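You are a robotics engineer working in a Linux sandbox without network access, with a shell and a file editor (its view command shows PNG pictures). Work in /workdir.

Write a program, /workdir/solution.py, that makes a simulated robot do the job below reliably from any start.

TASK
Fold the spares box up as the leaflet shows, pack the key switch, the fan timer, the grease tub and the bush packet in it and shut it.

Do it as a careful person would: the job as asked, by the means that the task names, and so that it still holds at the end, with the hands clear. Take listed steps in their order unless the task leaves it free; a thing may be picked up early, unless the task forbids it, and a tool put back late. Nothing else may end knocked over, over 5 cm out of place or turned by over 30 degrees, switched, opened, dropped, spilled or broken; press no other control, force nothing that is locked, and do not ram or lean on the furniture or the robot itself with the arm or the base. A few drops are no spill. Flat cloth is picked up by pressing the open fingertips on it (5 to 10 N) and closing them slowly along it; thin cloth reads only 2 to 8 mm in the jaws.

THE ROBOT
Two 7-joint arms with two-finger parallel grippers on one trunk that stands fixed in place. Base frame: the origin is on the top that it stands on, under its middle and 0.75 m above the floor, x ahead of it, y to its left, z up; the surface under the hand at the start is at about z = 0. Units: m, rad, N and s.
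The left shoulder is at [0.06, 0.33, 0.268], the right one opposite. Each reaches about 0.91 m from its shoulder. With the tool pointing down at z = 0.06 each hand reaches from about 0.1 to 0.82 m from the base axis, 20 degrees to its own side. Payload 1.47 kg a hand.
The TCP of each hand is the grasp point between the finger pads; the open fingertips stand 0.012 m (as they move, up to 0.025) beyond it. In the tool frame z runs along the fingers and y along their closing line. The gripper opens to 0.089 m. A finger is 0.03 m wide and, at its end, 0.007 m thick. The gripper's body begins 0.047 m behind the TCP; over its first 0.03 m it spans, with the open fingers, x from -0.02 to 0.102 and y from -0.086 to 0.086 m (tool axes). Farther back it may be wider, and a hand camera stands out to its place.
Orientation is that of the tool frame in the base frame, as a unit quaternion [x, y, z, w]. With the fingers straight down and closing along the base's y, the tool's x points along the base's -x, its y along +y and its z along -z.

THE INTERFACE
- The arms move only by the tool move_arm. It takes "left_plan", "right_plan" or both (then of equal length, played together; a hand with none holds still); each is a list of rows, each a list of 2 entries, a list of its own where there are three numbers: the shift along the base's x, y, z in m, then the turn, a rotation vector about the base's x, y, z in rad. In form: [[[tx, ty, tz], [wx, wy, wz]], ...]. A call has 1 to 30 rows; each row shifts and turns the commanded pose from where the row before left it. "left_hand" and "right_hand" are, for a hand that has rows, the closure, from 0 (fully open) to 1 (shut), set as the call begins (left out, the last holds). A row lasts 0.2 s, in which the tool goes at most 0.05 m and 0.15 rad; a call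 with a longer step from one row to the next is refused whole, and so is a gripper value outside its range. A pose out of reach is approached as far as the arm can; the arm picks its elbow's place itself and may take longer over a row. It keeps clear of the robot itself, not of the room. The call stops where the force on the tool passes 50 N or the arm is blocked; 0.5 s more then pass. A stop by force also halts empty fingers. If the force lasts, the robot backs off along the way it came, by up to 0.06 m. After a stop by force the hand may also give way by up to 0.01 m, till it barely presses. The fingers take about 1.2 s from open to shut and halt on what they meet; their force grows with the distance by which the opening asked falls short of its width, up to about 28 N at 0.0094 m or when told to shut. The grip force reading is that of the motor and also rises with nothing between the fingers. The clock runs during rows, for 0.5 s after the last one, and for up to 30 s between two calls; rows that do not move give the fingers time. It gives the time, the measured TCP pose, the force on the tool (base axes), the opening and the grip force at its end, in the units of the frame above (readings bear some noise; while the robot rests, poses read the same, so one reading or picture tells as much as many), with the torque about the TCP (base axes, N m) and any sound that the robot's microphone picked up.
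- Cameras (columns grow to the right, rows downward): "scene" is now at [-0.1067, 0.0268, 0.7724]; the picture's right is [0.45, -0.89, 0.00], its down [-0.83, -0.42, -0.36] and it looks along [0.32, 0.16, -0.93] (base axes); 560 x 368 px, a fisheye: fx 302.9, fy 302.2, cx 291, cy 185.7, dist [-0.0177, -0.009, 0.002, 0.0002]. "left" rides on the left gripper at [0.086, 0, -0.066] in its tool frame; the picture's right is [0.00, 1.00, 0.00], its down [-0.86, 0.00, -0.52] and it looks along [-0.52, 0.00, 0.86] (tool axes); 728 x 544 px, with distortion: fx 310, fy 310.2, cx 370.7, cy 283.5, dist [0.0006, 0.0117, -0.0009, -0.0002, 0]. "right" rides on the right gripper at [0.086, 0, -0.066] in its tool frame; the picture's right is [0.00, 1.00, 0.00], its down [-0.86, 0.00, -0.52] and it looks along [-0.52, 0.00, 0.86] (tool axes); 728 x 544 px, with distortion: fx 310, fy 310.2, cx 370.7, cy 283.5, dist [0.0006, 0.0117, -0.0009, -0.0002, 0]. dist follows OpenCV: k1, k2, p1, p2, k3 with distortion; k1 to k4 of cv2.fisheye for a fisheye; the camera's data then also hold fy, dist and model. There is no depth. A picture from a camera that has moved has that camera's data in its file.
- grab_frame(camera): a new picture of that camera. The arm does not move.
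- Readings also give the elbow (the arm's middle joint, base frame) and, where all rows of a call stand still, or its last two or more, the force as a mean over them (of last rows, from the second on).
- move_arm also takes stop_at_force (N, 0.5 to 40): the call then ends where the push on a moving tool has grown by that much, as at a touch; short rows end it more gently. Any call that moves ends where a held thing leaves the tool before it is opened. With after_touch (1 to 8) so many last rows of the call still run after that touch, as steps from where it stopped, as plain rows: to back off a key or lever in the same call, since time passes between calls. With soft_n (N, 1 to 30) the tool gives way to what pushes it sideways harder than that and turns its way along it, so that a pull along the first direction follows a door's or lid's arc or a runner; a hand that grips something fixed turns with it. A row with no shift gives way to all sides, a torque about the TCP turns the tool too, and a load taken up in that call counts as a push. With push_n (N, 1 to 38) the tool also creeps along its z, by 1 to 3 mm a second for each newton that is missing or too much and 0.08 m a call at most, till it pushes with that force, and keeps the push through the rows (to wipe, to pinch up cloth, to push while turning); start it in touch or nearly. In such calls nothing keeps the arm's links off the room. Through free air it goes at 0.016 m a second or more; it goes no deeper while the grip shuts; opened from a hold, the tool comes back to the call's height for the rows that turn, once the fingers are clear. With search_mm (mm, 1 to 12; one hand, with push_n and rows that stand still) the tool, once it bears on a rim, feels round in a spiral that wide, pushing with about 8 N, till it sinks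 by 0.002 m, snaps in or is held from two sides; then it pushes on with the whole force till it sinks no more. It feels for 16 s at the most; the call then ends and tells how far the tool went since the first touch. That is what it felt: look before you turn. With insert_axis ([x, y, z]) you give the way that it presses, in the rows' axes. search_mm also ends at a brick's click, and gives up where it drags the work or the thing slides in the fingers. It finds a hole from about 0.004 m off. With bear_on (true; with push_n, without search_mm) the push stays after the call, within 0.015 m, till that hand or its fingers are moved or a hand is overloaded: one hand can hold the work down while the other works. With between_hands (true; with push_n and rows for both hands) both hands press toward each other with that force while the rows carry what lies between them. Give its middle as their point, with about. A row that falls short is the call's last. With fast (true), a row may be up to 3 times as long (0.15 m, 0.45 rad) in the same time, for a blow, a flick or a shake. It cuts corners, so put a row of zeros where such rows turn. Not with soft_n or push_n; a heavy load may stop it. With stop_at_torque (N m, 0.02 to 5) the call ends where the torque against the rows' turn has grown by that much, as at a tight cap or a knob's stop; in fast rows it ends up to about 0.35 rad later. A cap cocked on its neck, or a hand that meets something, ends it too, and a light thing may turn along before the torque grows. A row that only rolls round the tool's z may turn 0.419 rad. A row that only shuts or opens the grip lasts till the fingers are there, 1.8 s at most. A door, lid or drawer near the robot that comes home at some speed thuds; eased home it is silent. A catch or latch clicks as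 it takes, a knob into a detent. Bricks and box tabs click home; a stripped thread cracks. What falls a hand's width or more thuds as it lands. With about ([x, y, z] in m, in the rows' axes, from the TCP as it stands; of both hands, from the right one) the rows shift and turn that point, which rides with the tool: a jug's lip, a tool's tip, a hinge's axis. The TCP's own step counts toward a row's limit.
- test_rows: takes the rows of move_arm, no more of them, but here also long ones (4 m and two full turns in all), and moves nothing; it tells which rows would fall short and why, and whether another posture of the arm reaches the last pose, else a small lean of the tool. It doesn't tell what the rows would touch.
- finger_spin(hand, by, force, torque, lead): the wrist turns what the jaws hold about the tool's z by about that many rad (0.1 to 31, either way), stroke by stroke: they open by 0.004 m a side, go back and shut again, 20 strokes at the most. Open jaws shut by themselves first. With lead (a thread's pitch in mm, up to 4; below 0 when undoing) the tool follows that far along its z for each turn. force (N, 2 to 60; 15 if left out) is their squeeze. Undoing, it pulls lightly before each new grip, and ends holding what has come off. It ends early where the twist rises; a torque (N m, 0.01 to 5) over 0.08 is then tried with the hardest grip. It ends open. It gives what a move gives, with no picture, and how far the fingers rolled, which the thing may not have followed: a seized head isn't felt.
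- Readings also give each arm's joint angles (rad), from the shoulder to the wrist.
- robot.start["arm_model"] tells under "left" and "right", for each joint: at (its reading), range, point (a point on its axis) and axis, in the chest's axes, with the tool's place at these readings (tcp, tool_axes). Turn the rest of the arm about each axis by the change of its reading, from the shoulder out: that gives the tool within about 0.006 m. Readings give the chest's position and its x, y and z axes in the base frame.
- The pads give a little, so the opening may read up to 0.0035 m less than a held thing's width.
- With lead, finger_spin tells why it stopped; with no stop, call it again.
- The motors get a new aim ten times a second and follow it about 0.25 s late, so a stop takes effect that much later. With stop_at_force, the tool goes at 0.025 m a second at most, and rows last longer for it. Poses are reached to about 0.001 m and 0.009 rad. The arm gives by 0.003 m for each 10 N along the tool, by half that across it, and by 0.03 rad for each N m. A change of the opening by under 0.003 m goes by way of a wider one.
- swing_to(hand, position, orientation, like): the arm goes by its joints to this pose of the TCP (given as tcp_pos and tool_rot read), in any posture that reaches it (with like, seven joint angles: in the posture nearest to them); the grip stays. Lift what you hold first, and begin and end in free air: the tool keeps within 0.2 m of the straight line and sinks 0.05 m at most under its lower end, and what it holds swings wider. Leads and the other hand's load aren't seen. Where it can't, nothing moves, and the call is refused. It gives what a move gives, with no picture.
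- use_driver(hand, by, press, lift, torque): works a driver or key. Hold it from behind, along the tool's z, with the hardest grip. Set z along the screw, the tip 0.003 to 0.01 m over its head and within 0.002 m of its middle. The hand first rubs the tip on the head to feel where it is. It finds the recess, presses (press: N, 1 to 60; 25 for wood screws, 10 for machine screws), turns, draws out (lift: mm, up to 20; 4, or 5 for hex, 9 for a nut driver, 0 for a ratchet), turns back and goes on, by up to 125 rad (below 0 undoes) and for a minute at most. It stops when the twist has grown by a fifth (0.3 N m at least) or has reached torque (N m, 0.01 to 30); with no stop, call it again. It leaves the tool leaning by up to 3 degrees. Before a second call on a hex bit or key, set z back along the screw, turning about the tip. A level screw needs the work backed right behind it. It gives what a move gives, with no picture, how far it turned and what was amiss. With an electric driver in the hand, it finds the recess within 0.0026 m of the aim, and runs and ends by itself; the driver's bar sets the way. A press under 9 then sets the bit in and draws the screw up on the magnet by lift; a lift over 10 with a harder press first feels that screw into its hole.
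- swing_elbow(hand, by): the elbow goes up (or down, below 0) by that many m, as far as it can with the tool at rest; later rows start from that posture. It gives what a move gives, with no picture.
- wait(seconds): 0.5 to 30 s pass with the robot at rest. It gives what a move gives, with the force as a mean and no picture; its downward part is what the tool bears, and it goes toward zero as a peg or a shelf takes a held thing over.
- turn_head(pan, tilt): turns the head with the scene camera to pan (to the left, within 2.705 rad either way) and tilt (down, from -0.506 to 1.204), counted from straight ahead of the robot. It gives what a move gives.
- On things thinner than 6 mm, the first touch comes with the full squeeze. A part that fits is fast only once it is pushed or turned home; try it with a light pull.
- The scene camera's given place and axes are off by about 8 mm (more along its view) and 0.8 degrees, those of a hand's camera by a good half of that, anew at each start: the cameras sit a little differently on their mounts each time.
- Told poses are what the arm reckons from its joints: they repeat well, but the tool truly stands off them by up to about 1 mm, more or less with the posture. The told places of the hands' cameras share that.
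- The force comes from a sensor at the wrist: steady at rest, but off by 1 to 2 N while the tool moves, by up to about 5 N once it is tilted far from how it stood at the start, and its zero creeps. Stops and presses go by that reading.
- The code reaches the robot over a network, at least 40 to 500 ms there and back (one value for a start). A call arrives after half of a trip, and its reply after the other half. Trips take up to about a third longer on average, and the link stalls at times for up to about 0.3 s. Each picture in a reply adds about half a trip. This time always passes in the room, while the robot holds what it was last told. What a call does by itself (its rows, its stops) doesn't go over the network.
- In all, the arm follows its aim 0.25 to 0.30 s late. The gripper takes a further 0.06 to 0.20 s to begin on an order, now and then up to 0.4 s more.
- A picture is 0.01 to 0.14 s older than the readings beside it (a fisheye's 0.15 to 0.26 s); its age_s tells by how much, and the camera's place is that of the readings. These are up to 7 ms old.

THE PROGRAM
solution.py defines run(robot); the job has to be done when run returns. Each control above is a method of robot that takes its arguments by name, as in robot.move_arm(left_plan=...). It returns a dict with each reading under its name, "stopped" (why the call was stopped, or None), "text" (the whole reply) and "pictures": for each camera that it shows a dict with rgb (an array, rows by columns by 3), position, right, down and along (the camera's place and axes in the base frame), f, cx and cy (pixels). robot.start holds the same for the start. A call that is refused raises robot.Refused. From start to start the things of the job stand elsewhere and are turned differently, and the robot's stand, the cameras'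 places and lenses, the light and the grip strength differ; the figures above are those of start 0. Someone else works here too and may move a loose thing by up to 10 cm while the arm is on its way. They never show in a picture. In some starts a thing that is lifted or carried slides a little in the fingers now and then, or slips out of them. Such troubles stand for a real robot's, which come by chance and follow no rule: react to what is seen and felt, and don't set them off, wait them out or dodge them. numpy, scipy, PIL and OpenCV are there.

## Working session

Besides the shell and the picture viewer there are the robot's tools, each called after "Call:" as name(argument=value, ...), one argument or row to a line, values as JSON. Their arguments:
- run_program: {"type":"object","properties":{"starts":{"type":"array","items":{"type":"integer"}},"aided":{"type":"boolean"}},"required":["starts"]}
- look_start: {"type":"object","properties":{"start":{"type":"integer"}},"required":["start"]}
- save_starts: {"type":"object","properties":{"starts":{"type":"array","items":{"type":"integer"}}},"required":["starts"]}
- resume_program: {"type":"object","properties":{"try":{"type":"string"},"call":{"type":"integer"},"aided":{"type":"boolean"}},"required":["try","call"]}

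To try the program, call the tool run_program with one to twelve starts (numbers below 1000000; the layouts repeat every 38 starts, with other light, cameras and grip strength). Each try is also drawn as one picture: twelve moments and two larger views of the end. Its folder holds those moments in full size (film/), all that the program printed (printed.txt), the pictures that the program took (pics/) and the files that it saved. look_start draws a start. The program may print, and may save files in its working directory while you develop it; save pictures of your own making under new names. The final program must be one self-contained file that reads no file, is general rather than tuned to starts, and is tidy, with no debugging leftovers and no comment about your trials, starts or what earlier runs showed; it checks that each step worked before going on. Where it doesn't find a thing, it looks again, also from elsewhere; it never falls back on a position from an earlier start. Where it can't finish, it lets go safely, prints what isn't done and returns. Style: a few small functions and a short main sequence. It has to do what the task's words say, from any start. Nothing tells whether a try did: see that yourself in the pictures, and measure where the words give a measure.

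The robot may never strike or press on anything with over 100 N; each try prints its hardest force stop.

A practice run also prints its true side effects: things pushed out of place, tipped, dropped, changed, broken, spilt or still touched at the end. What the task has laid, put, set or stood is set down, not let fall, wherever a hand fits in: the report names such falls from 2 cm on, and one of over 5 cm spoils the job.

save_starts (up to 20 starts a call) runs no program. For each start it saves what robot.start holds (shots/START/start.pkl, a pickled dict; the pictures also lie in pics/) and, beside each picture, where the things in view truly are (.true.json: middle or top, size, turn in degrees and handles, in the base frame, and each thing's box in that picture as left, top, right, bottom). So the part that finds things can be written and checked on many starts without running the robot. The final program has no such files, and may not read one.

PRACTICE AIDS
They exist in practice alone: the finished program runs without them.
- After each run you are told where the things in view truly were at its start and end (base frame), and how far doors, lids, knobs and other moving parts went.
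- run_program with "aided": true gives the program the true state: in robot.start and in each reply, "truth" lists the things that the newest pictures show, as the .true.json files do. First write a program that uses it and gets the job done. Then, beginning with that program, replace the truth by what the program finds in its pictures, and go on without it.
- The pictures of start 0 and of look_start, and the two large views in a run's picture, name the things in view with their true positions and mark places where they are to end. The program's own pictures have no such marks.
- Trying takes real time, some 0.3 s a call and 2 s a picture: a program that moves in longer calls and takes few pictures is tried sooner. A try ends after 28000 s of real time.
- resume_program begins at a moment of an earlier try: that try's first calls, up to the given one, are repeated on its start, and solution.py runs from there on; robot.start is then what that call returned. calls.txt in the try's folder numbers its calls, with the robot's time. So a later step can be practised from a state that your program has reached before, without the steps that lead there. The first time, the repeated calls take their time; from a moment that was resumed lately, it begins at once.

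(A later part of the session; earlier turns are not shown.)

```bash
cd /workdir; for r in 1 13 5 34; do echo "--- $r"; awk '/== lid/{n++} n>=1 && n<=2' runs/045_start$r/log.txt | grep -E "==|lower|snap|pressed|fit q|upright" | sed -E 's/^\[[0-9]+\] +//; s/  +/ /g; s/FS=.*IW=[0-9/]*//; s/ WT=[0-9]+//; s/\] \[[-0-9. ]*\]$/]/' | tr '\n' '|' | cut -c1-1250; echo; done
```

```text
--- 1
== lid t=987|pressed [-3.8 0.4 12.3]|upright [-0.4 -2.6 0.4]|snap [352. 195. -1.] BW=91 FW=91 L=20 NW=89 T=78|lower 58 [-0.5 -2.3 1.6]|snap [353. 195. -1.] BW=91 FW=91 L=56 NW=89 T=78|lower 64 [-0.1 -0.2 2.5]|snap [353. 195. -1.] BW=91 L=62 NW=89 T=78|lower 80 [-1.1 -2.4 8.3]|snap [353. 195. -1.] BW=91 L=75 NW=89 T=99|pressed [-1.2 -0.9 4. ] 51.5|fit q=70 [353.2 196.4 -1. ] err [ 0.2 1.4 -0. ]  BW=52/52 L=51/52 FW=91/91 NW=86/89 T=83/82|fit q=70 [353.1 196.3 -1. ] err [0.1 1.3 0. ]  BW=52/52 L=51/52 FW=91/91 NW=86/89 T=83/82|== lid t=1033|pressed [-3.9 0.4 12.6]|upright [-0.4 -0.4 0. ]|snap [353. 195. -1.] BW=67 L=60 NW=89 T=82|lower 58 [-0.6 -0.9 3.8]|snap [353. 195. -1.] BW=80 L=60 NW=88 T=82|lower 64 [-0.6 0. 2.7]|snap [353. 195. -1.] BW=81 FW=89 L=61 NW=88 T=82|lower 80 [-0.6 -0.1 1.8]|snap [353. 195. -1.] BW=82 L=62 NW=88 T=82|pressed [-0.3 0. 2.2] 72.3|fit q=73 [354.3 197. -1.2] err [ 1.3 2. -0.2]  BW=52/52 L=51/52 FW=90/89 NW=85/88 T=83/82|fit q=71 [354. 196.1 -1.1] err [ 1. 1.1 -0.1]  BW=52/52 L=51/52 FW=89/89 NW=84/88 T=83/82|

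--- 13
== lid t=981|pressed [-3.5 1. 11.7]|upright [-0.3 -2.5 0.4]|snap [352. 195. 0.] BW=91 L=20 NW=90 T=77|lower 58 [ 0.9 -2.2 1.9]|snap [353. 195. 0.] BW=91 FW=91 L=55 NW=90 T=77|lower 64 [0.1 0.1 2.8]|snap [353. 195. 0.] BW=91 L=62 NW=90 T=77|lower 80 [-2.2 -4.4 8.8]|snap [353. 195. 0.] BW=91 L=75 NW=90 T=100|pressed [-0.3 -0.9 3.5] 52.4|fit q=58 [352.4 193.6 -0.1] err [-0.6 -2.4 -0.1]  BW=54/52 L=49/50 FW=91/91 NW=86/90 T=83/82|fit q=56 [352.1 181.7 -0.1] err [ -0.9 -14.3 -0.1]  BW=66/52 L=40/50 FW=91/91 NW=86/90 T=87/82|fit q=63 [352.6 197.1 -0.2] err [-0.4 1.1 -0.2]  BW=53/52 L=49/50 FW=92/91 NW=87/90 T=84/82|fit q=63 [352.5 197.1 -0.1] err [-0.5 1.1 -0.1]  BW=53/52 L=49/50 FW=92/91 NW=87/90 T=84/82|== lid t=1062|pressed [-3.4 -1. 11.8]|upright [-0.2 -0.3 0.6]|snap [353. 196. 0.] BW=68 FW=91 L=58 NW=90 T=82|lower 58 [-0.1 0. 0.8]|snap [354. 196. 0.] BW=84 FW=89 L=66 NW=89 T=82|lower 64 [-0.4 0. 1.2]|snap [354. 196. 0.] BW=84 FW=89 L=71 NW=89 T=82|lower 80 [-0.7 -0.2 4.4]|snap [354. 196. 0.] BW=86 FW=89 L=86 NW=89 T=91|pressed [-0.6 -1. 3.1] 51.4|fit q=94 [353.4 195.4 0. ] err [-0.6 -0.6 0. ]  BW=88/87 L=91/92 FW=90/89 NW=89/89 T=82/87|

--- 5
== lid t=940|pressed [-4.2 1.3 11.8]|upright [ 1.2 -3.5 -0.5]|snap [360. -88. -1.] BW=91 FW=90 L=20 NW=90 T=79|lower 58 [ 0.3 -1.2 2.4]|snap [360. -88. -1.] BW=91 FW=90 L=56 NW=90 T=79|lower 64 [ 1. -1.9 1.9]|snap [360. -88. -1.] BW=91 L=62 NW=90 T=79|lower 80 [-1. -4.4 9.8]|snap [360. -87. -1.] BW=91 L=75 NW=89 T=102|pressed [-0.3 -1.3 3.5] 51.8|fit q=64 [362.2 -86.1 -1.5] err [ 2.2 0.9 -0.5]  BW=55/52 L=47/50 FW=88/90 NW=90/89 T=90/84|fit q=65 [362. -86.8 -1.5] err [ 2. 0.2 -0.5]  BW=55/52 L=47/50 FW=87/90 NW=90/89 T=90/84|== lid t=980|pressed [-4.1 0.8 11.1]|upright [ 0.3 -1.1 0.4]|snap [360. -87. -2.] BW=68 FW=90 L=57 NW=89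 T=84|lower 58 [ 1.3 -0.6 0.7]|snap [361. -87. -2.] BW=84 L=66 NW=89 T=84|lower 64 [ 0.6 -0.7 0.8]|snap [361. -87. -2.] BW=84 L=72 NW=89 T=84|lower 80 [ 1.4 -0.6 3.8]|snap [361. -87. -2.] BW=87 L=88 NW=89 T=90|pressed [-0.2 1.1 2.9] 51.0|fit q=69 [360.5 -89.5 -1.6] err [-0.5 -2.5 0.4]  BW=54/52 L=56/56 FW=82/88 NW=84/88 T=85/84|fit q=71 [360.7 -89.2 -1.6] err [-0.3 -2.2 0.4]  BW=54/52 L=56/56 FW=82/88 NW=85/88 T=84/84|

--- 34
== lid t=1009|pressed [-2.2 1.2 9.6]|upright [ 0.6 -2.9 -0.4]|snap [357. -28. -1.] BW=91 FW=91 L=22 NW=90 T=78|lower 58 [ 0.7 -2. 1.2]|snap [357. -28. -1.] BW=91 FW=91 L=57 NW=90 T=78|lower 64 [ 0.5 -0.9 1.4]|snap [357. -28. -1.] BW=91 L=63 NW=90 T=78|lower 80 [-1.9 -5.6 11.9]|snap [357. -28. -1.] BW=91 L=73 NW=90 T=97|pressed [ 0.5 -1.5 2.6] 57.8|fit q=64 [359. -19.8 -1.1] err [ 1. 6.2 -0.1]  BW=50/51 L=40/41 FW=88/91 NW=90/90 T=87/83|fit q=51 [359.9 -1.8 -1.1] err [ 1.9 24.2 -0.1]  BW=45/51 L=37/41 FW=92/91 NW=90/90 T=81/83|== lid t=1049|pressed [-2.2 1.5 9.6]|upright [ 0.5 -0.5 -0.6]|snap [358. -26. -1.] BW=77 FW=91 L=50 NW=90 T=83|lower 58 [ 0.6 -0.3 0.9]|snap [358. -26. -1.] BW=85 L=68 NW=90 T=83|lower 64 [0.3 0.2 1.5]|snap [359. -26. -1.] BW=87 L=70 NW=90 T=83|lower 80 [-4.1 -5.9 16.2]|snap [359. -26. -1.] BW=91 L=73 NW=90 T=90|pressed [ 0.4 -0.2 1.4] 59.5|fit q=51 [361.5 1.4 -1.4] err [ 2.5 27.4 -0.4]  BW=58/51 L=18/42 FW=91/91 NW=90/90 T=83/80|fit q=7 [381.6 -9.7 33. ] err [22.6 16.3 34. ]  BW=79/51 L=47/42 FW=90/91 NW=89/90 T=82/80|fit q=57 [360.5 -21. -1.2] err [ 1.5 5. -0.2]  BW=50/51 L=42/42 FW=88/91 NW=89/90 T=83/80|fit q=47 [361.6 0.7 -1.2] err [ 2.6 26.7 -0.2]  BW=45/51 L=37/42 FW=92/91 NW=92/90 T=80/80|fit q=53 [36
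```

```bash
cd /workdir && ls && wc -l src/*.py dev/*.py dev/*.sh && cat src/10_motion.py
```

```text
dev
pics
runs
shots
solution.py
src
start0
   200 src/10_motion.py
   202 src/20_vision.py
   106 src/24_table.py
    48 src/26_things.py
    85 src/28_bench.py
   381 src/30_ops.py
   106 src/40_pack.py
    26 src/90_main.py
    20 dev/cam.py
    50 dev/dry.py
    27 dev/e1.py
    35 dev/e10.py
    43 dev/e11.py
     7 dev/e12.py
    14 dev/e13.py
    23 dev/e14.py
     5 dev/e15.py
    38 dev/e2.py
    40 dev/e3.py
    39 dev/e4.py
    28 dev/e5.py
    18 dev/e6.py
    19 dev/e7.py
     9 dev/e8.py
    24 dev/e9.py
    21 dev/fk.py
    63 dev/kin.py
    26 dev/layouts.py
    65 dev/lib.py
    15 dev/mont.py
    17 dev/pins.py
    18 dev/probe_data.py
     8 dev/raw.py
    16 dev/room.py
    48 dev/shim.py
    26 dev/t_fit.py
    17 dev/t_plan.py
    20 dev/t_room.py
    15 dev/t_survey.py
    16 dev/topview.py
    20 dev/vt.py
     8 dev/mk.sh
     3 dev/sum.sh
  2015 total
from collections import namedtuple

import cv2
import numpy as np
from scipy import ndimage
from scipy.spatial.transform import Rotation

LEFT, RIGHT = 'left', 'right'
OTHER = {LEFT: RIGHT, RIGHT: LEFT}
BASES = {LEFT: np.array([60, 330]), RIGHT: np.array([60, -330])}
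TIP = 24.0
HALF_FINGER = 15.4
WRIST = 271.0
NEAREST = 215.0
HIGH = 225.0


class Unfinished(Exception):
    """A step of the job could not be done."""


def unit(degrees):
    return np.array([np.cos(np.radians(degrees)), np.sin(np.radians(degrees))])


def distance(points, point):
    return np.linalg.norm(points - point, axis=-1)


def turned(points, degrees):
    c, s = unit(degrees)
    return np.asarray(points, float) @ np.array([[c, s], [-s, c]])


def heading(hand, xy):
    """The direction from an arm's base to a place on the table."""
    away = np.asarray(xy) - BASES[hand]
    return np.degrees(np.arctan2(away[..., 1], away[..., 0]))


def lack(hand, xy):
    """The shift that takes a place out to where the arm's wrist is clear of its own base."""
    return max(NEAREST - distance(xy, BASES[hand]), 0) * unit(heading(hand, xy))


def kept_off(hand, pose):
    return pose + [*lack(hand, pose[:2]), 0, 0, 0, 0]


def lean_off(hand, xy):
    return np.degrees(lack(hand, xy) / WRIST)


def lean_turn(lean):
    return Rotation.from_rotvec([-lean[1], lean[0], 0], degrees=True)


def attitude(pose):
    return lean_turn(pose[4:]) * Rotation.from_euler('xz', [180, pose[3]], degrees=True)


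def tcp(pose):
    return (pose[:3] - attitude(pose).apply([0, 0, TIP])) / 1000


def place(frame, xy, z, azimuth, lean=(0, 0)):
    """A hand pose given in a frame (x, y, yaw) on the table."""
    return np.array([*(frame[:2] + turned(xy, frame[2])), z, azimuth + frame[2], *turned(lean, frame[2])])


def shortening(width):
    """How far fingers opened to this width end short of shut ones."""
    return 54.2 - np.sqrt(55 ** 2 - (width / 2 - 9) ** 2)


def row_count(span, step, turn):
    most = turn if np.abs(np.delete(span, 3)).max() > 1e-6 else 22
    return int(max(np.linalg.norm(span[:3]) / step, np.linalg.norm(span[3:]) / most)) + 1


def rows(poses):
    return [[(tcp(b) - tcp(a)).tolist(), (attitude(b) * attitude(a).inv()).as_rotvec().tolist()]
            for a, b in zip(poses, poses[1:])]


class Arms:
    def __init__(self, robot):
        self.robot, self.reply, self.clicks = robot, dict(robot.start), 0
        self.aim = {hand: self.pose(hand) for hand in (LEFT, RIGHT)}

    def pose(self, hand):
        rotation = Rotation.from_quat(self.reply[hand + '_tool_rot'])
        down = rotation.apply([0, 0, 1])
        slant = np.hypot(down[0], down[1]) + 1e-9
        lean = -down[:2] / slant * np.degrees(np.arctan2(slant, -down[2]))
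        x = (lean_turn(lean).inv() * rotation).apply([1, 0, 0])
        least = -225 if hand == LEFT else -135
        azimuth = (np.degrees(np.arctan2(x[1], x[0])) - least) % 360 + least
        return np.array([*(1000 * np.array(self.reply[hand + '_tcp_pos']) + TIP * down), azimuth, *lean])

    def force(self, hand):
        return np.array(self.reply[hand + '_contact_force'])

    def width(self, hand):
        return 1000 * self.reply[hand + '_width']

    def play(self, paths, step=44, turn=8, width=None, **options):
        """Moves the hands through their poses, in step with each other; tells whether they got to the end."""
        line = [np.array([self.aim[hand] for hand in paths])]
        for poses in map(np.array, zip(*paths.values())):
            count = max(row_count(span, step, turn) for span in poses - line[-1])
            line += list(np.linspace(line[-1], poses, count + 1)[1:])
        if width is not None:
            widths = width if isinstance(width, dict) else dict.fromkeys(paths, width)
            options.update({hand + '_hand': float(np.clip(1 - widths[hand] / 89, 0, 1)) for hand in paths})
        for first in range(0, len(line) - 1, 30):
            plans = {hand + '_plan': rows(np.array(line)[first:first + 31, i]) for i, hand in enumerate(paths)}
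            self.reply.update(self.robot.move_arm(**plans, **options))
            self.clicks += self.reply.pop('heard', '').count('click')
            short = bool(self.reply['stopped']) or 'out of reach' in self.reply['text']
            if short:
                break
        for hand, poses in paths.items():
            self.aim[hand] = self.pose(hand) if short or 'push_n' in options else poses[-1]
        return not short

    def move(self, hand, *poses, **options):
        return self.play({hand: poses}, **options)

    def insist(self, hand, *poses, **options):
        """Moves, and goes again where the call ends early."""
        return any(self.move(hand, *poses, **options) for _ in range(3))

    def touch(self, hand, pose, force=2.0, step=3):
        """Goes toward the pose till the hand meets something; tells whether it did."""
        self.move(hand, pose, step=step, stop_at_force=force)
        return bool(self.reply['stopped'])

    def raised(self, hand, z):
        pose = self.aim[hand].copy()
        pose[2] = max(pose[2], z)
        return pose

    def over(self, hand, pose, z):
        """The way to a pose from above, crossing at height z or more; the hand spins where it is highest."""
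        start, above = self.raised(hand, z), pose.copy()
        above[2] = max(pose[2], z)
        spun = (start if start[2] >= above[2] else above).copy()
        bearing = heading(hand, spun[:2])
        spun[3] = np.clip(above[3] if start[2] >= above[2] else start[3], bearing - 165, bearing + 165)
        return [start, kept_off(hand, (start + spun) / 2), spun, kept_off(hand, (spun + above) / 2), above, pose]

    def travel(self, goals, z=70, slack=4, **options):
        """Takes the hands over what stands on the table to their goals."""
        for _ in range(3):
            arrived = self.play({hand: self.over(hand, pose, z) for hand, pose in goals.items()}, **options)
            self.aim.update({hand: self.pose(hand) for hand in goals})
            if arrived and self.play({hand: [pose] for hand, pose in goals.items()}):
                return
        if max(distance(self.pose(hand), pose) for hand, pose in goals.items()) > slack:
            raise Unfinished('a hand did not get to its place')

    def lift(self, hand, z=70):
        self.insist(hand, self.raised(hand, z))
        self.aim[hand] = self.pose(hand)

    def swing(self, hand, pose):
        """Goes to the pose by the joints, with the elbow straight over the line from the shoulder to the hand."""
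        side, bearing = -1 if hand == LEFT else 1, heading(hand, pose[:2])
        try:
            self.reply.update(self.robot.swing_to(
                hand=hand, position=tcp(pose).tolist(), orientation=attitude(pose).as_quat().tolist(),
                like=[side * np.radians(bearing), 0, 0, 2.5, 0, 0.8, side * np.radians(bearing - pose[3])]))
            self.aim[hand] = self.pose(hand)
        except self.robot.Refused:
            log('swing refused')
            self.travel({hand: pose}, z=110, slack=50)

    def hover(self, goals, by_joints=False):
        """Takes the hands, shut, to places high over the table, and sets their elbows straight there."""
        goals = {hand: kept_off(hand, pose) for hand, pose in goals.items()}
        if not by_joints:
            self.travel(goals, z=110, slack=50, width=0)
        for hand, pose in goals.items():
            if by_joints or abs(self.reply[hand + '_joint angles'][2]) > 0.3:
                self.swing(hand, pose)

    def press(self, hand, force, give, rounds):
        """Moves on, by give mm for each newton that is missing, till what the hand touches pushes back so hard."""
        for _ in range(rounds):
            shift = np.clip(give * (self.force(hand) - force), -6, 6)
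            self.move(hand, *[self.aim[hand] + [*shift, 0, 0, 0]] * 2, step=4)

    def bear(self, hand, force):
        """Presses down, and keeps pressing till that hand is moved again."""
        self.press(hand, [0, 0, force], 0.2, 4)
        log('pressed', self.force(hand), self.pose(hand))
        along = force * np.cos(np.radians(np.hypot(*self.aim[hand][4:])))
        self.move(hand, *[self.aim[hand]] * 3, push_n=float(along), bear_on=True)
        log('bear', self.force(hand), self.pose(hand))
```

```bash
cd /workdir && cat src/30_ops.py
```

```text
SPOTS = np.array(across([(45, 138), (100, 95), (103, 35), (103, -30), (100, -88), (88, -195), (35, -255),
                         (40, -150), (40, -60), (40, 60)]))


def from_arm(hand, tip, points):
    """How far points are from the line between an arm's base and its fingertips."""
    arm, away = tip - BASES[hand], points - BASES[hand]
    share = np.clip(np.sum(arm * away, -1) / np.sum(arm * arm, -1), 0, 1)
    return distance(away, share[..., None] * arm)


def best_spots(path):
    """Two spots on the blank, far apart, that the hands can follow along the most of the path, and how far."""
    tips = spread_out(SPOTS, path)
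    left, right = tips[:, :, None], tips[:, None]
    fine = (left[..., 1] - right[..., 1] > 70)
    for hand, own, other in ((LEFT, left, right), (RIGHT, right, left)):
        fine &= (np.abs(distance(own, BASES[hand]) - 400) < 192) & (own[..., 0] > 70)
        fine &= (distance(own, 0) > 125) & (from_arm(hand, own, other) > 175)
    counts = np.logical_and.accumulate(fine).sum(0)
    merit = (counts + 1) * np.interp(distance(SPOTS[:, None], SPOTS), (175, 200, 260, 400), (0, 0.6, 1, 1.02))
    i, j = np.unravel_index(merit.argmax(), merit.shape)
    return {LEFT: SPOTS[i], RIGHT: SPOTS[j]}, counts[i, j]


def over_spots(spots, box, z):
    return {hand: np.array([*place(box, spot, z, 0)[:3], 75 if hand == LEFT else -75, 0, 0])
            for hand, spot in spots.items()}


def slide(arms, spots, path):
    """Presses both hands' fingertips on the flat blank and slides it along the path."""
    arms.travel(over_spots(spots, path[0], CARD + 4))
    arms.play({hand: [arms.aim[hand]] * 5 for hand in spots}, push_n=6)
    z = {hand: arms.aim[hand][2] for hand in spots}
    log('press', z[LEFT], z[RIGHT], arms.force(LEFT), arms.force(RIGHT))
    arms.play({hand: [over_spots(spots, box, z[hand])[hand] for box in path] for hand in spots}, step=4, push_n=6)
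    log('slid', arms.force(LEFT), arms.force(RIGHT))
    arms.travel({hand: arms.raised(hand, 200) for hand in spots})


def near(box, goal, mm, degrees):
    return distance(box[:2], goal[:2]) < mm and abs(box[2] - goal[2]) < degrees


def bring_blank(bench):
    """Slides the blank to where there is room to fold it, with its lid to the right."""
    goal = best_place(bench.room, FLAT_ROOM, (305, 0))
    for _ in range(16):
        bench.box[2] = (bench.box[2] + 180) % 360 - 180
        if near(bench.box, goal, 8, 3):
            return
        path = slide_path(bench.room, bench.box, goal)
        spots, count = best_spots(path)
        log('slide', goal, *spots.values(), count, path[count - 1], clearance(bench.room, BLANK, path).min())
        if count < 2:
            break
        bench.arms.hover(over_spots(spots, path[0], 200))
        seen = bench.glance()
        if seen and near(bench.box, path[0], 25, 6):
            path += np.linspace(bench.box - path[0], 0, len(path))
            slide(bench.arms, spots, path[:count])
            bench.box = path[count - 1]
            seen = bench.glance()
        if not seen:
            bench.survey()
    raise Unfinished('the blank could not be slid to a free place')


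def prepare(bench):
    bench.survey()
    for _ in range(3):
        bring_blank(bench)
        if bench.calibrate(RIGHT) and bench.calibrate(LEFT):
            bring_blank(bench)
            return bench.look()
        bench.survey()
    raise Unfinished('the blank cannot be made out')


def hold(bench, hand, ready, spot, azimuth, lean=(0, 0), force=34, z=CARD):
    """Pins the box down with the shut fingers of one hand, with the other one at its ready pose."""
    reach = distance(bench.pose(spot, z, 0)[:2], BASES[hand])
    lean = bench.leaning(hand, [spot], lean, least=np.clip(reach, NEAREST, 320))
    pin = bench.pose(spot, z + 2.5 + np.hypot(*lean) / 6, azimuth, lean)
    bench.arms.travel({hand: pin, OTHER[hand]: ready}, width=0)
    bench.arms.bear(hand, force)


def crease(bench, hand, pin, name, along, azimuth, preload, angle, length=None):
    """Lifts a flap by its edge with the side of the shut fingers, folds it over to the angle and holds it there."""
    arms, (_, outward, root, outline) = bench.arms, PANELS[name]
    length = length or max(outline @ unit(outward)) - root
    out, hinge = unit(outward + bench.box[2]), turned(np.abs(unit(outward + 90)), bench.box[2])

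    def dip(lean):
        return np.abs(np.radians([lean @ out, lean @ hinge])) @ [HALF_FINGER, 6]

    def at(r, z):
        xy = bench.box[:2] + along * hinge + (r + HALF_FINGER) * out
        return np.array([*xy, z + dip(lean_off(hand, xy)), azimuth + bench.box[2], *lean_off(hand, xy)])

    def corner(pose):
        return (pose[:2] - bench.box[:2]) @ out - HALF_FINGER, pose[2] - dip(pose[4:])

    def behind(a):
        c, s = unit(a)
        return at(root + (length - 9) * c + 1.5 * s, table + 1 + (length - 9) * s - 1.5 * c)

    def pry():
        """Presses on the edge of the flat flap, takes it up along its arc and lets it spring part of the way back."""
        arms.move(hand, at(edge + 9, table + 0.3), at(edge - 1, table + 0.3), step=3)
        arms.press(hand, [*(preload * out), 2], 0.35, 5)
        felt = root + np.clip(corner(arms.pose(hand))[0] - edge, -2.5, 2.5)
        arm, low = np.subtract(corner(arms.aim[hand]), (felt, 0))
        log('edge', table, np.array(corner(arms.pose(hand))) - (edge, table), arms.force(hand), length - arm, low, arms.aim[hand][4:])
        for angles in np.split(np.arange(3, 65, 3), [4, 9]):
            arms.move(hand, *[at(felt + r, low + z) for r, z in max(arm, length - 13) * unit(angles).T], step=6)
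            push = np.array([arms.force(hand)[:2] @ out, arms.force(hand)[2]]) @ unit(angles[-1])
            arm += np.clip(0.3 * (push - preload), -1.5, 1.5)
            log('lifted', push, np.hypot(*np.subtract(corner(arms.pose(hand)), (felt, table))) - length)
        arms.move(hand, at(root + 0.7 * length, length), at(edge + 8, length / 2), at(edge + 8, table + 2), step=15)
        return felt

    edge = root + length
    hold(bench, OTHER[hand], at(edge + 9, 6), *pin)
    touched = arms.touch(hand, at(edge + 9, -4), step=2)
    table = corner(arms.pose(hand))[1]
    if not touched or table > 3:
        return
    if bench.folds.get(name, 0) < 15:
        root = pry()
    log('  pried', true_folds(0).get(name) if snap(arms, hand, True) else '')
    arms.move(hand, *[behind(a) for a in np.arange(18, angle, 8)], behind(angle), step=8)
    if angle > 100:
        asked = angle
        for _ in range(4):
            r, z = corner(arms.pose(hand))
            asked += np.clip(angle - 2.5 - np.degrees(np.arctan2(z - table - 1, r - root)), -6, 6)
            arms.move(hand, *[behind(asked)] * 5)
        log('held', asked, arms.force(hand))
        arms.move(hand, *[behind(a) for a in np.linspace(angle, 90, 5)], at(root + length / 2, length), step=12)


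def fold_side(bench, name, effort):
    own, s = (RIGHT, 1) if bench.box[1] < 40 else (LEFT, -1)
    if name == 'far side':
        crease(bench, OTHER[own], [(-45, -45 * s), -45 * s], name, 45 * s, -180 * s, 11 + effort, 148 + effort)
    else:
        make_room(bench, SIDED_ROOM, (325, bench.box[1]), (86.5, 0), 90)
        crease(bench, own, [(35, 50 * s), 70 * s, (15, 3 * s)], name, 40 * s, 180 * s, 11 + effort, 148 + effort)
    bench.folds.update({name.replace('side', ear): -24 for ear in ('front ear', 'back ear')})


def pinch(arms, goals, hand, width=40):
    """Takes the hands to their goals and shuts one of them on card; gives the thickness that it holds."""
    arms.travel(goals, z=80, width={other: width * (other == hand) for other in goals})
    arms.move(hand, *[goals[hand]] * 5, width=0)
    log('pinch', arms.width(hand), arms.force(hand))
    return arms.width(hand)


def let_go(arms, hand, width=40):
    arms.move(hand, *[arms.aim[hand]] * 4, width=width)


def fold_ear(bench, name, effort):
    """Sweeps an ear in, well past square, while the other hand holds its side upright."""
    arms, sx, sy = bench.arms, 1 if 'far' in name else -1, 1 if 'front' in name else -1
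    hand = LEFT if sy > 0 else RIGHT
    bearing = heading(hand, bench.pose((120 * sx, 100 * sy), 0, 0)[:2]) - bench.box[2]
    azimuth = sy * min(70, 135 + sy * bearing)

    def spot(a, gap=0.0):
        along, normal = unit(a)[::-1] * [-sx, sy], unit(a) * [sx, sy]
        bulk = np.abs(turned(normal, -azimuth)) @ [HALF_FINGER, 6]
        return np.array([86.5 * sx, 68 * sy]) + 34 * along + (bulk + 1.5 + gap) * normal

    cramped = distance(bench.pose((86.5 * sx, -35 * sy), 0, 0)[:2], BASES[OTHER[hand]]) < 270
    held = (86.5 * sx, -sy * (20 if cramped else 35))
    slant = bench.leaning(OTHER[hand], [held], (0, 0 if cramped else -20 * sy), toward=(0, 1))
    grip = bench.pose(held, 18, -90 * sy, slant)
    spots = [spot(-26, 15), *map(spot, np.linspace(-10, 157 + 3 * effort, 15))]
    lean = bench.leaning(hand, spots, slant + (0, sy * (19 if cramped else 25)))
    poses = [bench.pose(xy - 12 * np.tan(np.radians(lean)), 23, azimuth, lean) for xy in spots]
    if pinch(arms, {OTHER[hand]: grip, hand: poses[0]}, OTHER[hand]) > 0.8:
        arms.move(hand, *poses, *poses[-1:] * 13, step=10)
        log('ear', arms.force(hand), lean, cramped)
        arms.move(hand, *poses[-1:-5:-1], step=10)
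    let_go(arms, OTHER[hand])


def roll_front(bench, effort):
    """Raises the front wall and lays the inner wall over the ears; tells whether the fingers rest on it."""
    pin = [(0, -56), 0, (0, -24), 28]
    if 'inner wall' in bench.folds:
        hold(bench, RIGHT, bench.pose((0, 142), 10, 90), *pin)
        way = (105, 22), (89, 30), (88, 46), (83, 52), (70, 54)
    else:
        make_room(bench, EARED_ROOM, bench.box[:2], (86.5, 0), 90, slack=8)
        crease(bench, LEFT, pin, 'front wall', 0, 90, 8 + effort, 90, length=94.5)
        way = (88, 84), (72, 82), (59, 73), (45, 62), (47, 55)
    bench.arms.move(LEFT, *[bench.pose((0, y), z, 90) for y, z in way], step=6)
    log('rolled', bench.arms.force(LEFT))
    return bench.arms.touch(LEFT, bench.pose((0, 52), 42, 90), force=7)


def pinch_front(bench):
    """Follows the inner wall down with the inner finger and pinches it against the front wall."""
    arms = bench.arms

    def jaws(inner, z, width):
        return bench.pose((0, inner + width / 2), z - shortening(width), 0)

    log('topped', arms.force(LEFT), arms.pose(LEFT)[2])
    arms.move(LEFT, bench.pose((0, 45), 49, 90), bench.pose((0, 36), 49, 0), step=6)
    for inner, z, width in ((36, 49, 14), (36, 49, 30), (35, 49, 45), (35, 49, 58), (35, 41, 58), (35, 38, 44),
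                            (38, 32, 38), (43, 24, 33)):
        arms.move(LEFT, *[jaws(inner, z, width)] * 2, width=width, step=6)
    for _ in range(3):
        arms.insist(LEFT, *[jaws(48, 18, 28)] * 2, width=28, step=6)
        arms.insist(LEFT, jaws(46, 6, 28), step=4)
        log('down', arms.force(LEFT), arms.width(LEFT), arms.pose(LEFT)[2])
        arms.insist(LEFT, *[bench.pose((0, 68), 6, 0)] * 12, width=0)
        log('pinch', arms.width(LEFT), arms.force(LEFT))
        if arms.width(LEFT) < 11:
            break
    for width in (5, 8.5, 12, 36):
        arms.move(LEFT, *[bench.pose((0, 68), 6, 0)] * 3, width=width)
    arms.lift(LEFT)


def fold_front(bench):
    """Rolls the front wall over the ears and presses it down till its tabs are heard to click."""
    arms, parts, locked = bench.arms, ('front wall', 'wall top', 'inner wall'), bench.arms.clicks + 2
    for effort in range(4):
        mark(bench, 'front wall')
        if roll_front(bench, effort):
            pinch_front(bench)
            bench.folds.update(dict.fromkeys(parts, 48))
            for x in (0, -45, 45):
                if x == 0 or arms.clicks < locked:
                    arms.travel({LEFT: bench.pose((x, 66), 56, 90)}, width=0)
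                    arms.touch(LEFT, bench.pose((x, 66), 25, 90), force=25)
                    log('seated', arms.force(LEFT), arms.pose(LEFT)[2])
        if arms.clicks >= locked:
            bench.folds.update(dict.fromkeys((*parts, 'far front ear', 'near front ear'), 90))
            bench.folds.update({'far side': 89, 'near side': 89})
            return bench.look()
        bench.look()
    raise Unfinished('the front wall could not be locked')


def make_room(bench, points, wish, handle=(0, 68), azimuth=0, slack=12):
    """Draws the box by one of its walls to a place with room for these points of its frame."""
    arms, goal = bench.arms, best_place(bench.room, points, wish)
    for _ in range(3):
        if near(bench.box, goal, slack, slack / 2):
            return
        log('carry', goal, clearance(bench.room, points, goal))
        goals = {RIGHT: kept_off(RIGHT, bench.pose((0, -220), HIGH, -90)), LEFT: bench.pose(handle, 20, azimuth)}
        if 1 < pinch(arms, goals, LEFT) < 14:
            arms.move(LEFT, place(goal, handle, 20, azimuth), step=15, turn=4)
            bench.box = goal
        let_go(arms, LEFT)
        bench.look()


def fold_wing(bench, name, effort):
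    if name == 'far wing':
        make_room(bench, FAR_WING_ROOM, (305, 60))
        spot = np.clip(245 - bench.box[0], -55, -30), -228
        crease(bench, LEFT, [spot, -70, (0, -18)], name, -174, -180, 11 + effort, 155 + effort)
    else:
        make_room(bench, NEAR_WING_ROOM, (350, 60))
        crease(bench, RIGHT, [(35, -165), 70, (15, 3)], name, -178, 180, 11 + effort, 155 + effort)


def fold_tuck(bench, name, effort):
    make_room(bench, NEAR_WING_ROOM, (350, 60))
    crease(bench, RIGHT, [(20, -170), 0, (0, 25)], name, -25, -90, 13 + effort, 140 + effort)


def on_lid(wall, lid, r, off):
    """The y and z of a point r along the lid and off its middle plane, with the two folds at these angles."""
    frame = panel_frames([0, 0, 0], {'back wall': wall, 'lid': lid})['lid']
    return on_panel(frame, (0, -117 - r), off)[1:]


def hold_front(bench, ready):
    hold(bench, LEFT, ready, (30, 79), 90, (5, 12), 18, 49)


def lift_lid(bench, name, effort):
    """Pulls the lid up by its tuck, so that it stays high enough for a finger to get under it."""
    arms, wall, lid = bench.arms, bench.folds.get('back wall', 0), bench.folds.get('lid', 0)

    def grip(a):
        y, z = on_lid(wall + a, lid, 134.5, 17)
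        return bench.pose((-30, y), z, 0, (0, wall + lid + 0.85 * a - 7))

    top = 52 + 2 * effort - wall - lid
    hold_front(bench, grip(0) + [0, 0, 70, 0, 0, 0])
    arms.travel({RIGHT: grip(0)}, width=40)
    arms.move(RIGHT, *[grip(0)] * 4, width=0)
    log('tuck pinch', arms.width(RIGHT), arms.force(RIGHT))
    arms.move(RIGHT, *map(grip, np.linspace(0, top, 13)), *[grip(top)] * 15, step=12)
    log('lid up', arms.force(RIGHT), arms.force(LEFT)); snap(arms, LEFT)
    arms.move(RIGHT, *map(grip, np.linspace(top, top - 28, 7)), step=12)
    let_go(arms, RIGHT)
    arms.insist(RIGHT, arms.aim[RIGHT] + [*(50 * attitude(arms.aim[RIGHT]).apply([0, 0, -1])), 0, 0, 0])
    arms.lift(RIGHT, 170)
    bench.folds['lid'] = 2


def behind_lid(bench, wall, lid, r, lean, gap=0.0):
    """The right hand's pose with the fingertips' front corner on the lid's outer face."""
    y, z = on_lid(wall, lid, r, -CARD / 2 - gap) + HALF_FINGER * unit(lean) * [-1, 1]
    return bench.pose((-10, y), z, -90, (0, lean))


def push_upright(bench):
    """Gets the right fingers under the lid and pushes until the back wall stands."""
    arms, wall, lid = bench.arms, bench.folds['back wall'], bench.folds['lid']
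    ready = behind_lid(bench, wall, lid, 131, -40, 12) + [*turned((0, -45), bench.box[2]), 0, 0, 0, 0]
    hold_front(bench, np.array([*ready[:2], HIGH, *ready[3:]]))
    arms.move(RIGHT, ready)
    arms.move(RIGHT, behind_lid(bench, wall, lid, 115, -40, 12), step=10)
    log('under', arms.force(RIGHT), arms.pose(RIGHT))
    arms.move(RIGHT, *[behind_lid(bench, a, lid, 115, -40, 12) for a in np.arange(wall, 62 - 0.75 * lid, 6)],
              behind_lid(bench, 50, 20, 90, -40), behind_lid(bench, 58, 15, 50, -38), step=10)
    log('behind', arms.force(RIGHT))
    arms.move(RIGHT, behind_lid(bench, 75, 15, 50, -30), behind_lid(bench, 90, 22, 50, -20), step=8)
    log('upright', arms.force(RIGHT)); snap(arms, LEFT)


def raise_back(bench, name, effort):
    arms = bench.arms
    push_upright(bench)
    arms.move(RIGHT, *[arms.aim[RIGHT]] * 15, behind_lid(bench, 65, 15, 50, -35), behind_lid(bench, 40, 10, 60, -40),
              behind_lid(bench, 25, 5, 170, -30), step=12)
    arms.lift(RIGHT, HIGH)


def shut_lid(bench, name, effort):
    """Lowers the lid with one hand while the other steadies the box and then guides the tuck in."""
    arms = bench.arms

    def lower(*angles):
        arms.move(RIGHT, *[behind_lid(bench, 90, a, 50, -15) for a in angles], step=5)
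        log('lower', angles[-1], arms.force(RIGHT), arms.force(LEFT)); snap(arms, LEFT)

    def guide(y, z):
        return bench.pose((30, y + HALF_FINGER), z, 90, (5, 5))

    push_upright(bench)
    lower(35, 48, 58)
    arms.lift(LEFT, 66)
    arms.move(LEFT, guide(80, 54), step=5)
    lower(64)
    arms.move(LEFT, guide(60.5, 53), step=4)
    lower(72, 80)
    arms.move(LEFT, guide(110, 80))
    arms.touch(RIGHT, behind_lid(bench, 90, 105, 50, -15), force=12)
    log('pressed', arms.force(RIGHT), arms.pose(RIGHT)[2])
    arms.move(RIGHT, *[arms.aim[RIGHT]] * 10, arms.raised(RIGHT, 70), step=4)
    bench.folds['back wall'] = 88


def fold(bench, name, action, rest, least, parts=()):
    """Does one fold, measures how it rests, and does it again, harder, while it falls short."""
    for effort in range(4):
        mark(bench, name)
        action(bench, name, effort)
        bench.folds[name] = rest
        bench.look(name)
        if sum(bench.folds[part] for part in (name, *parts)) >= least:
            return
    raise Unfinished(f'the {name} could not be folded')
```

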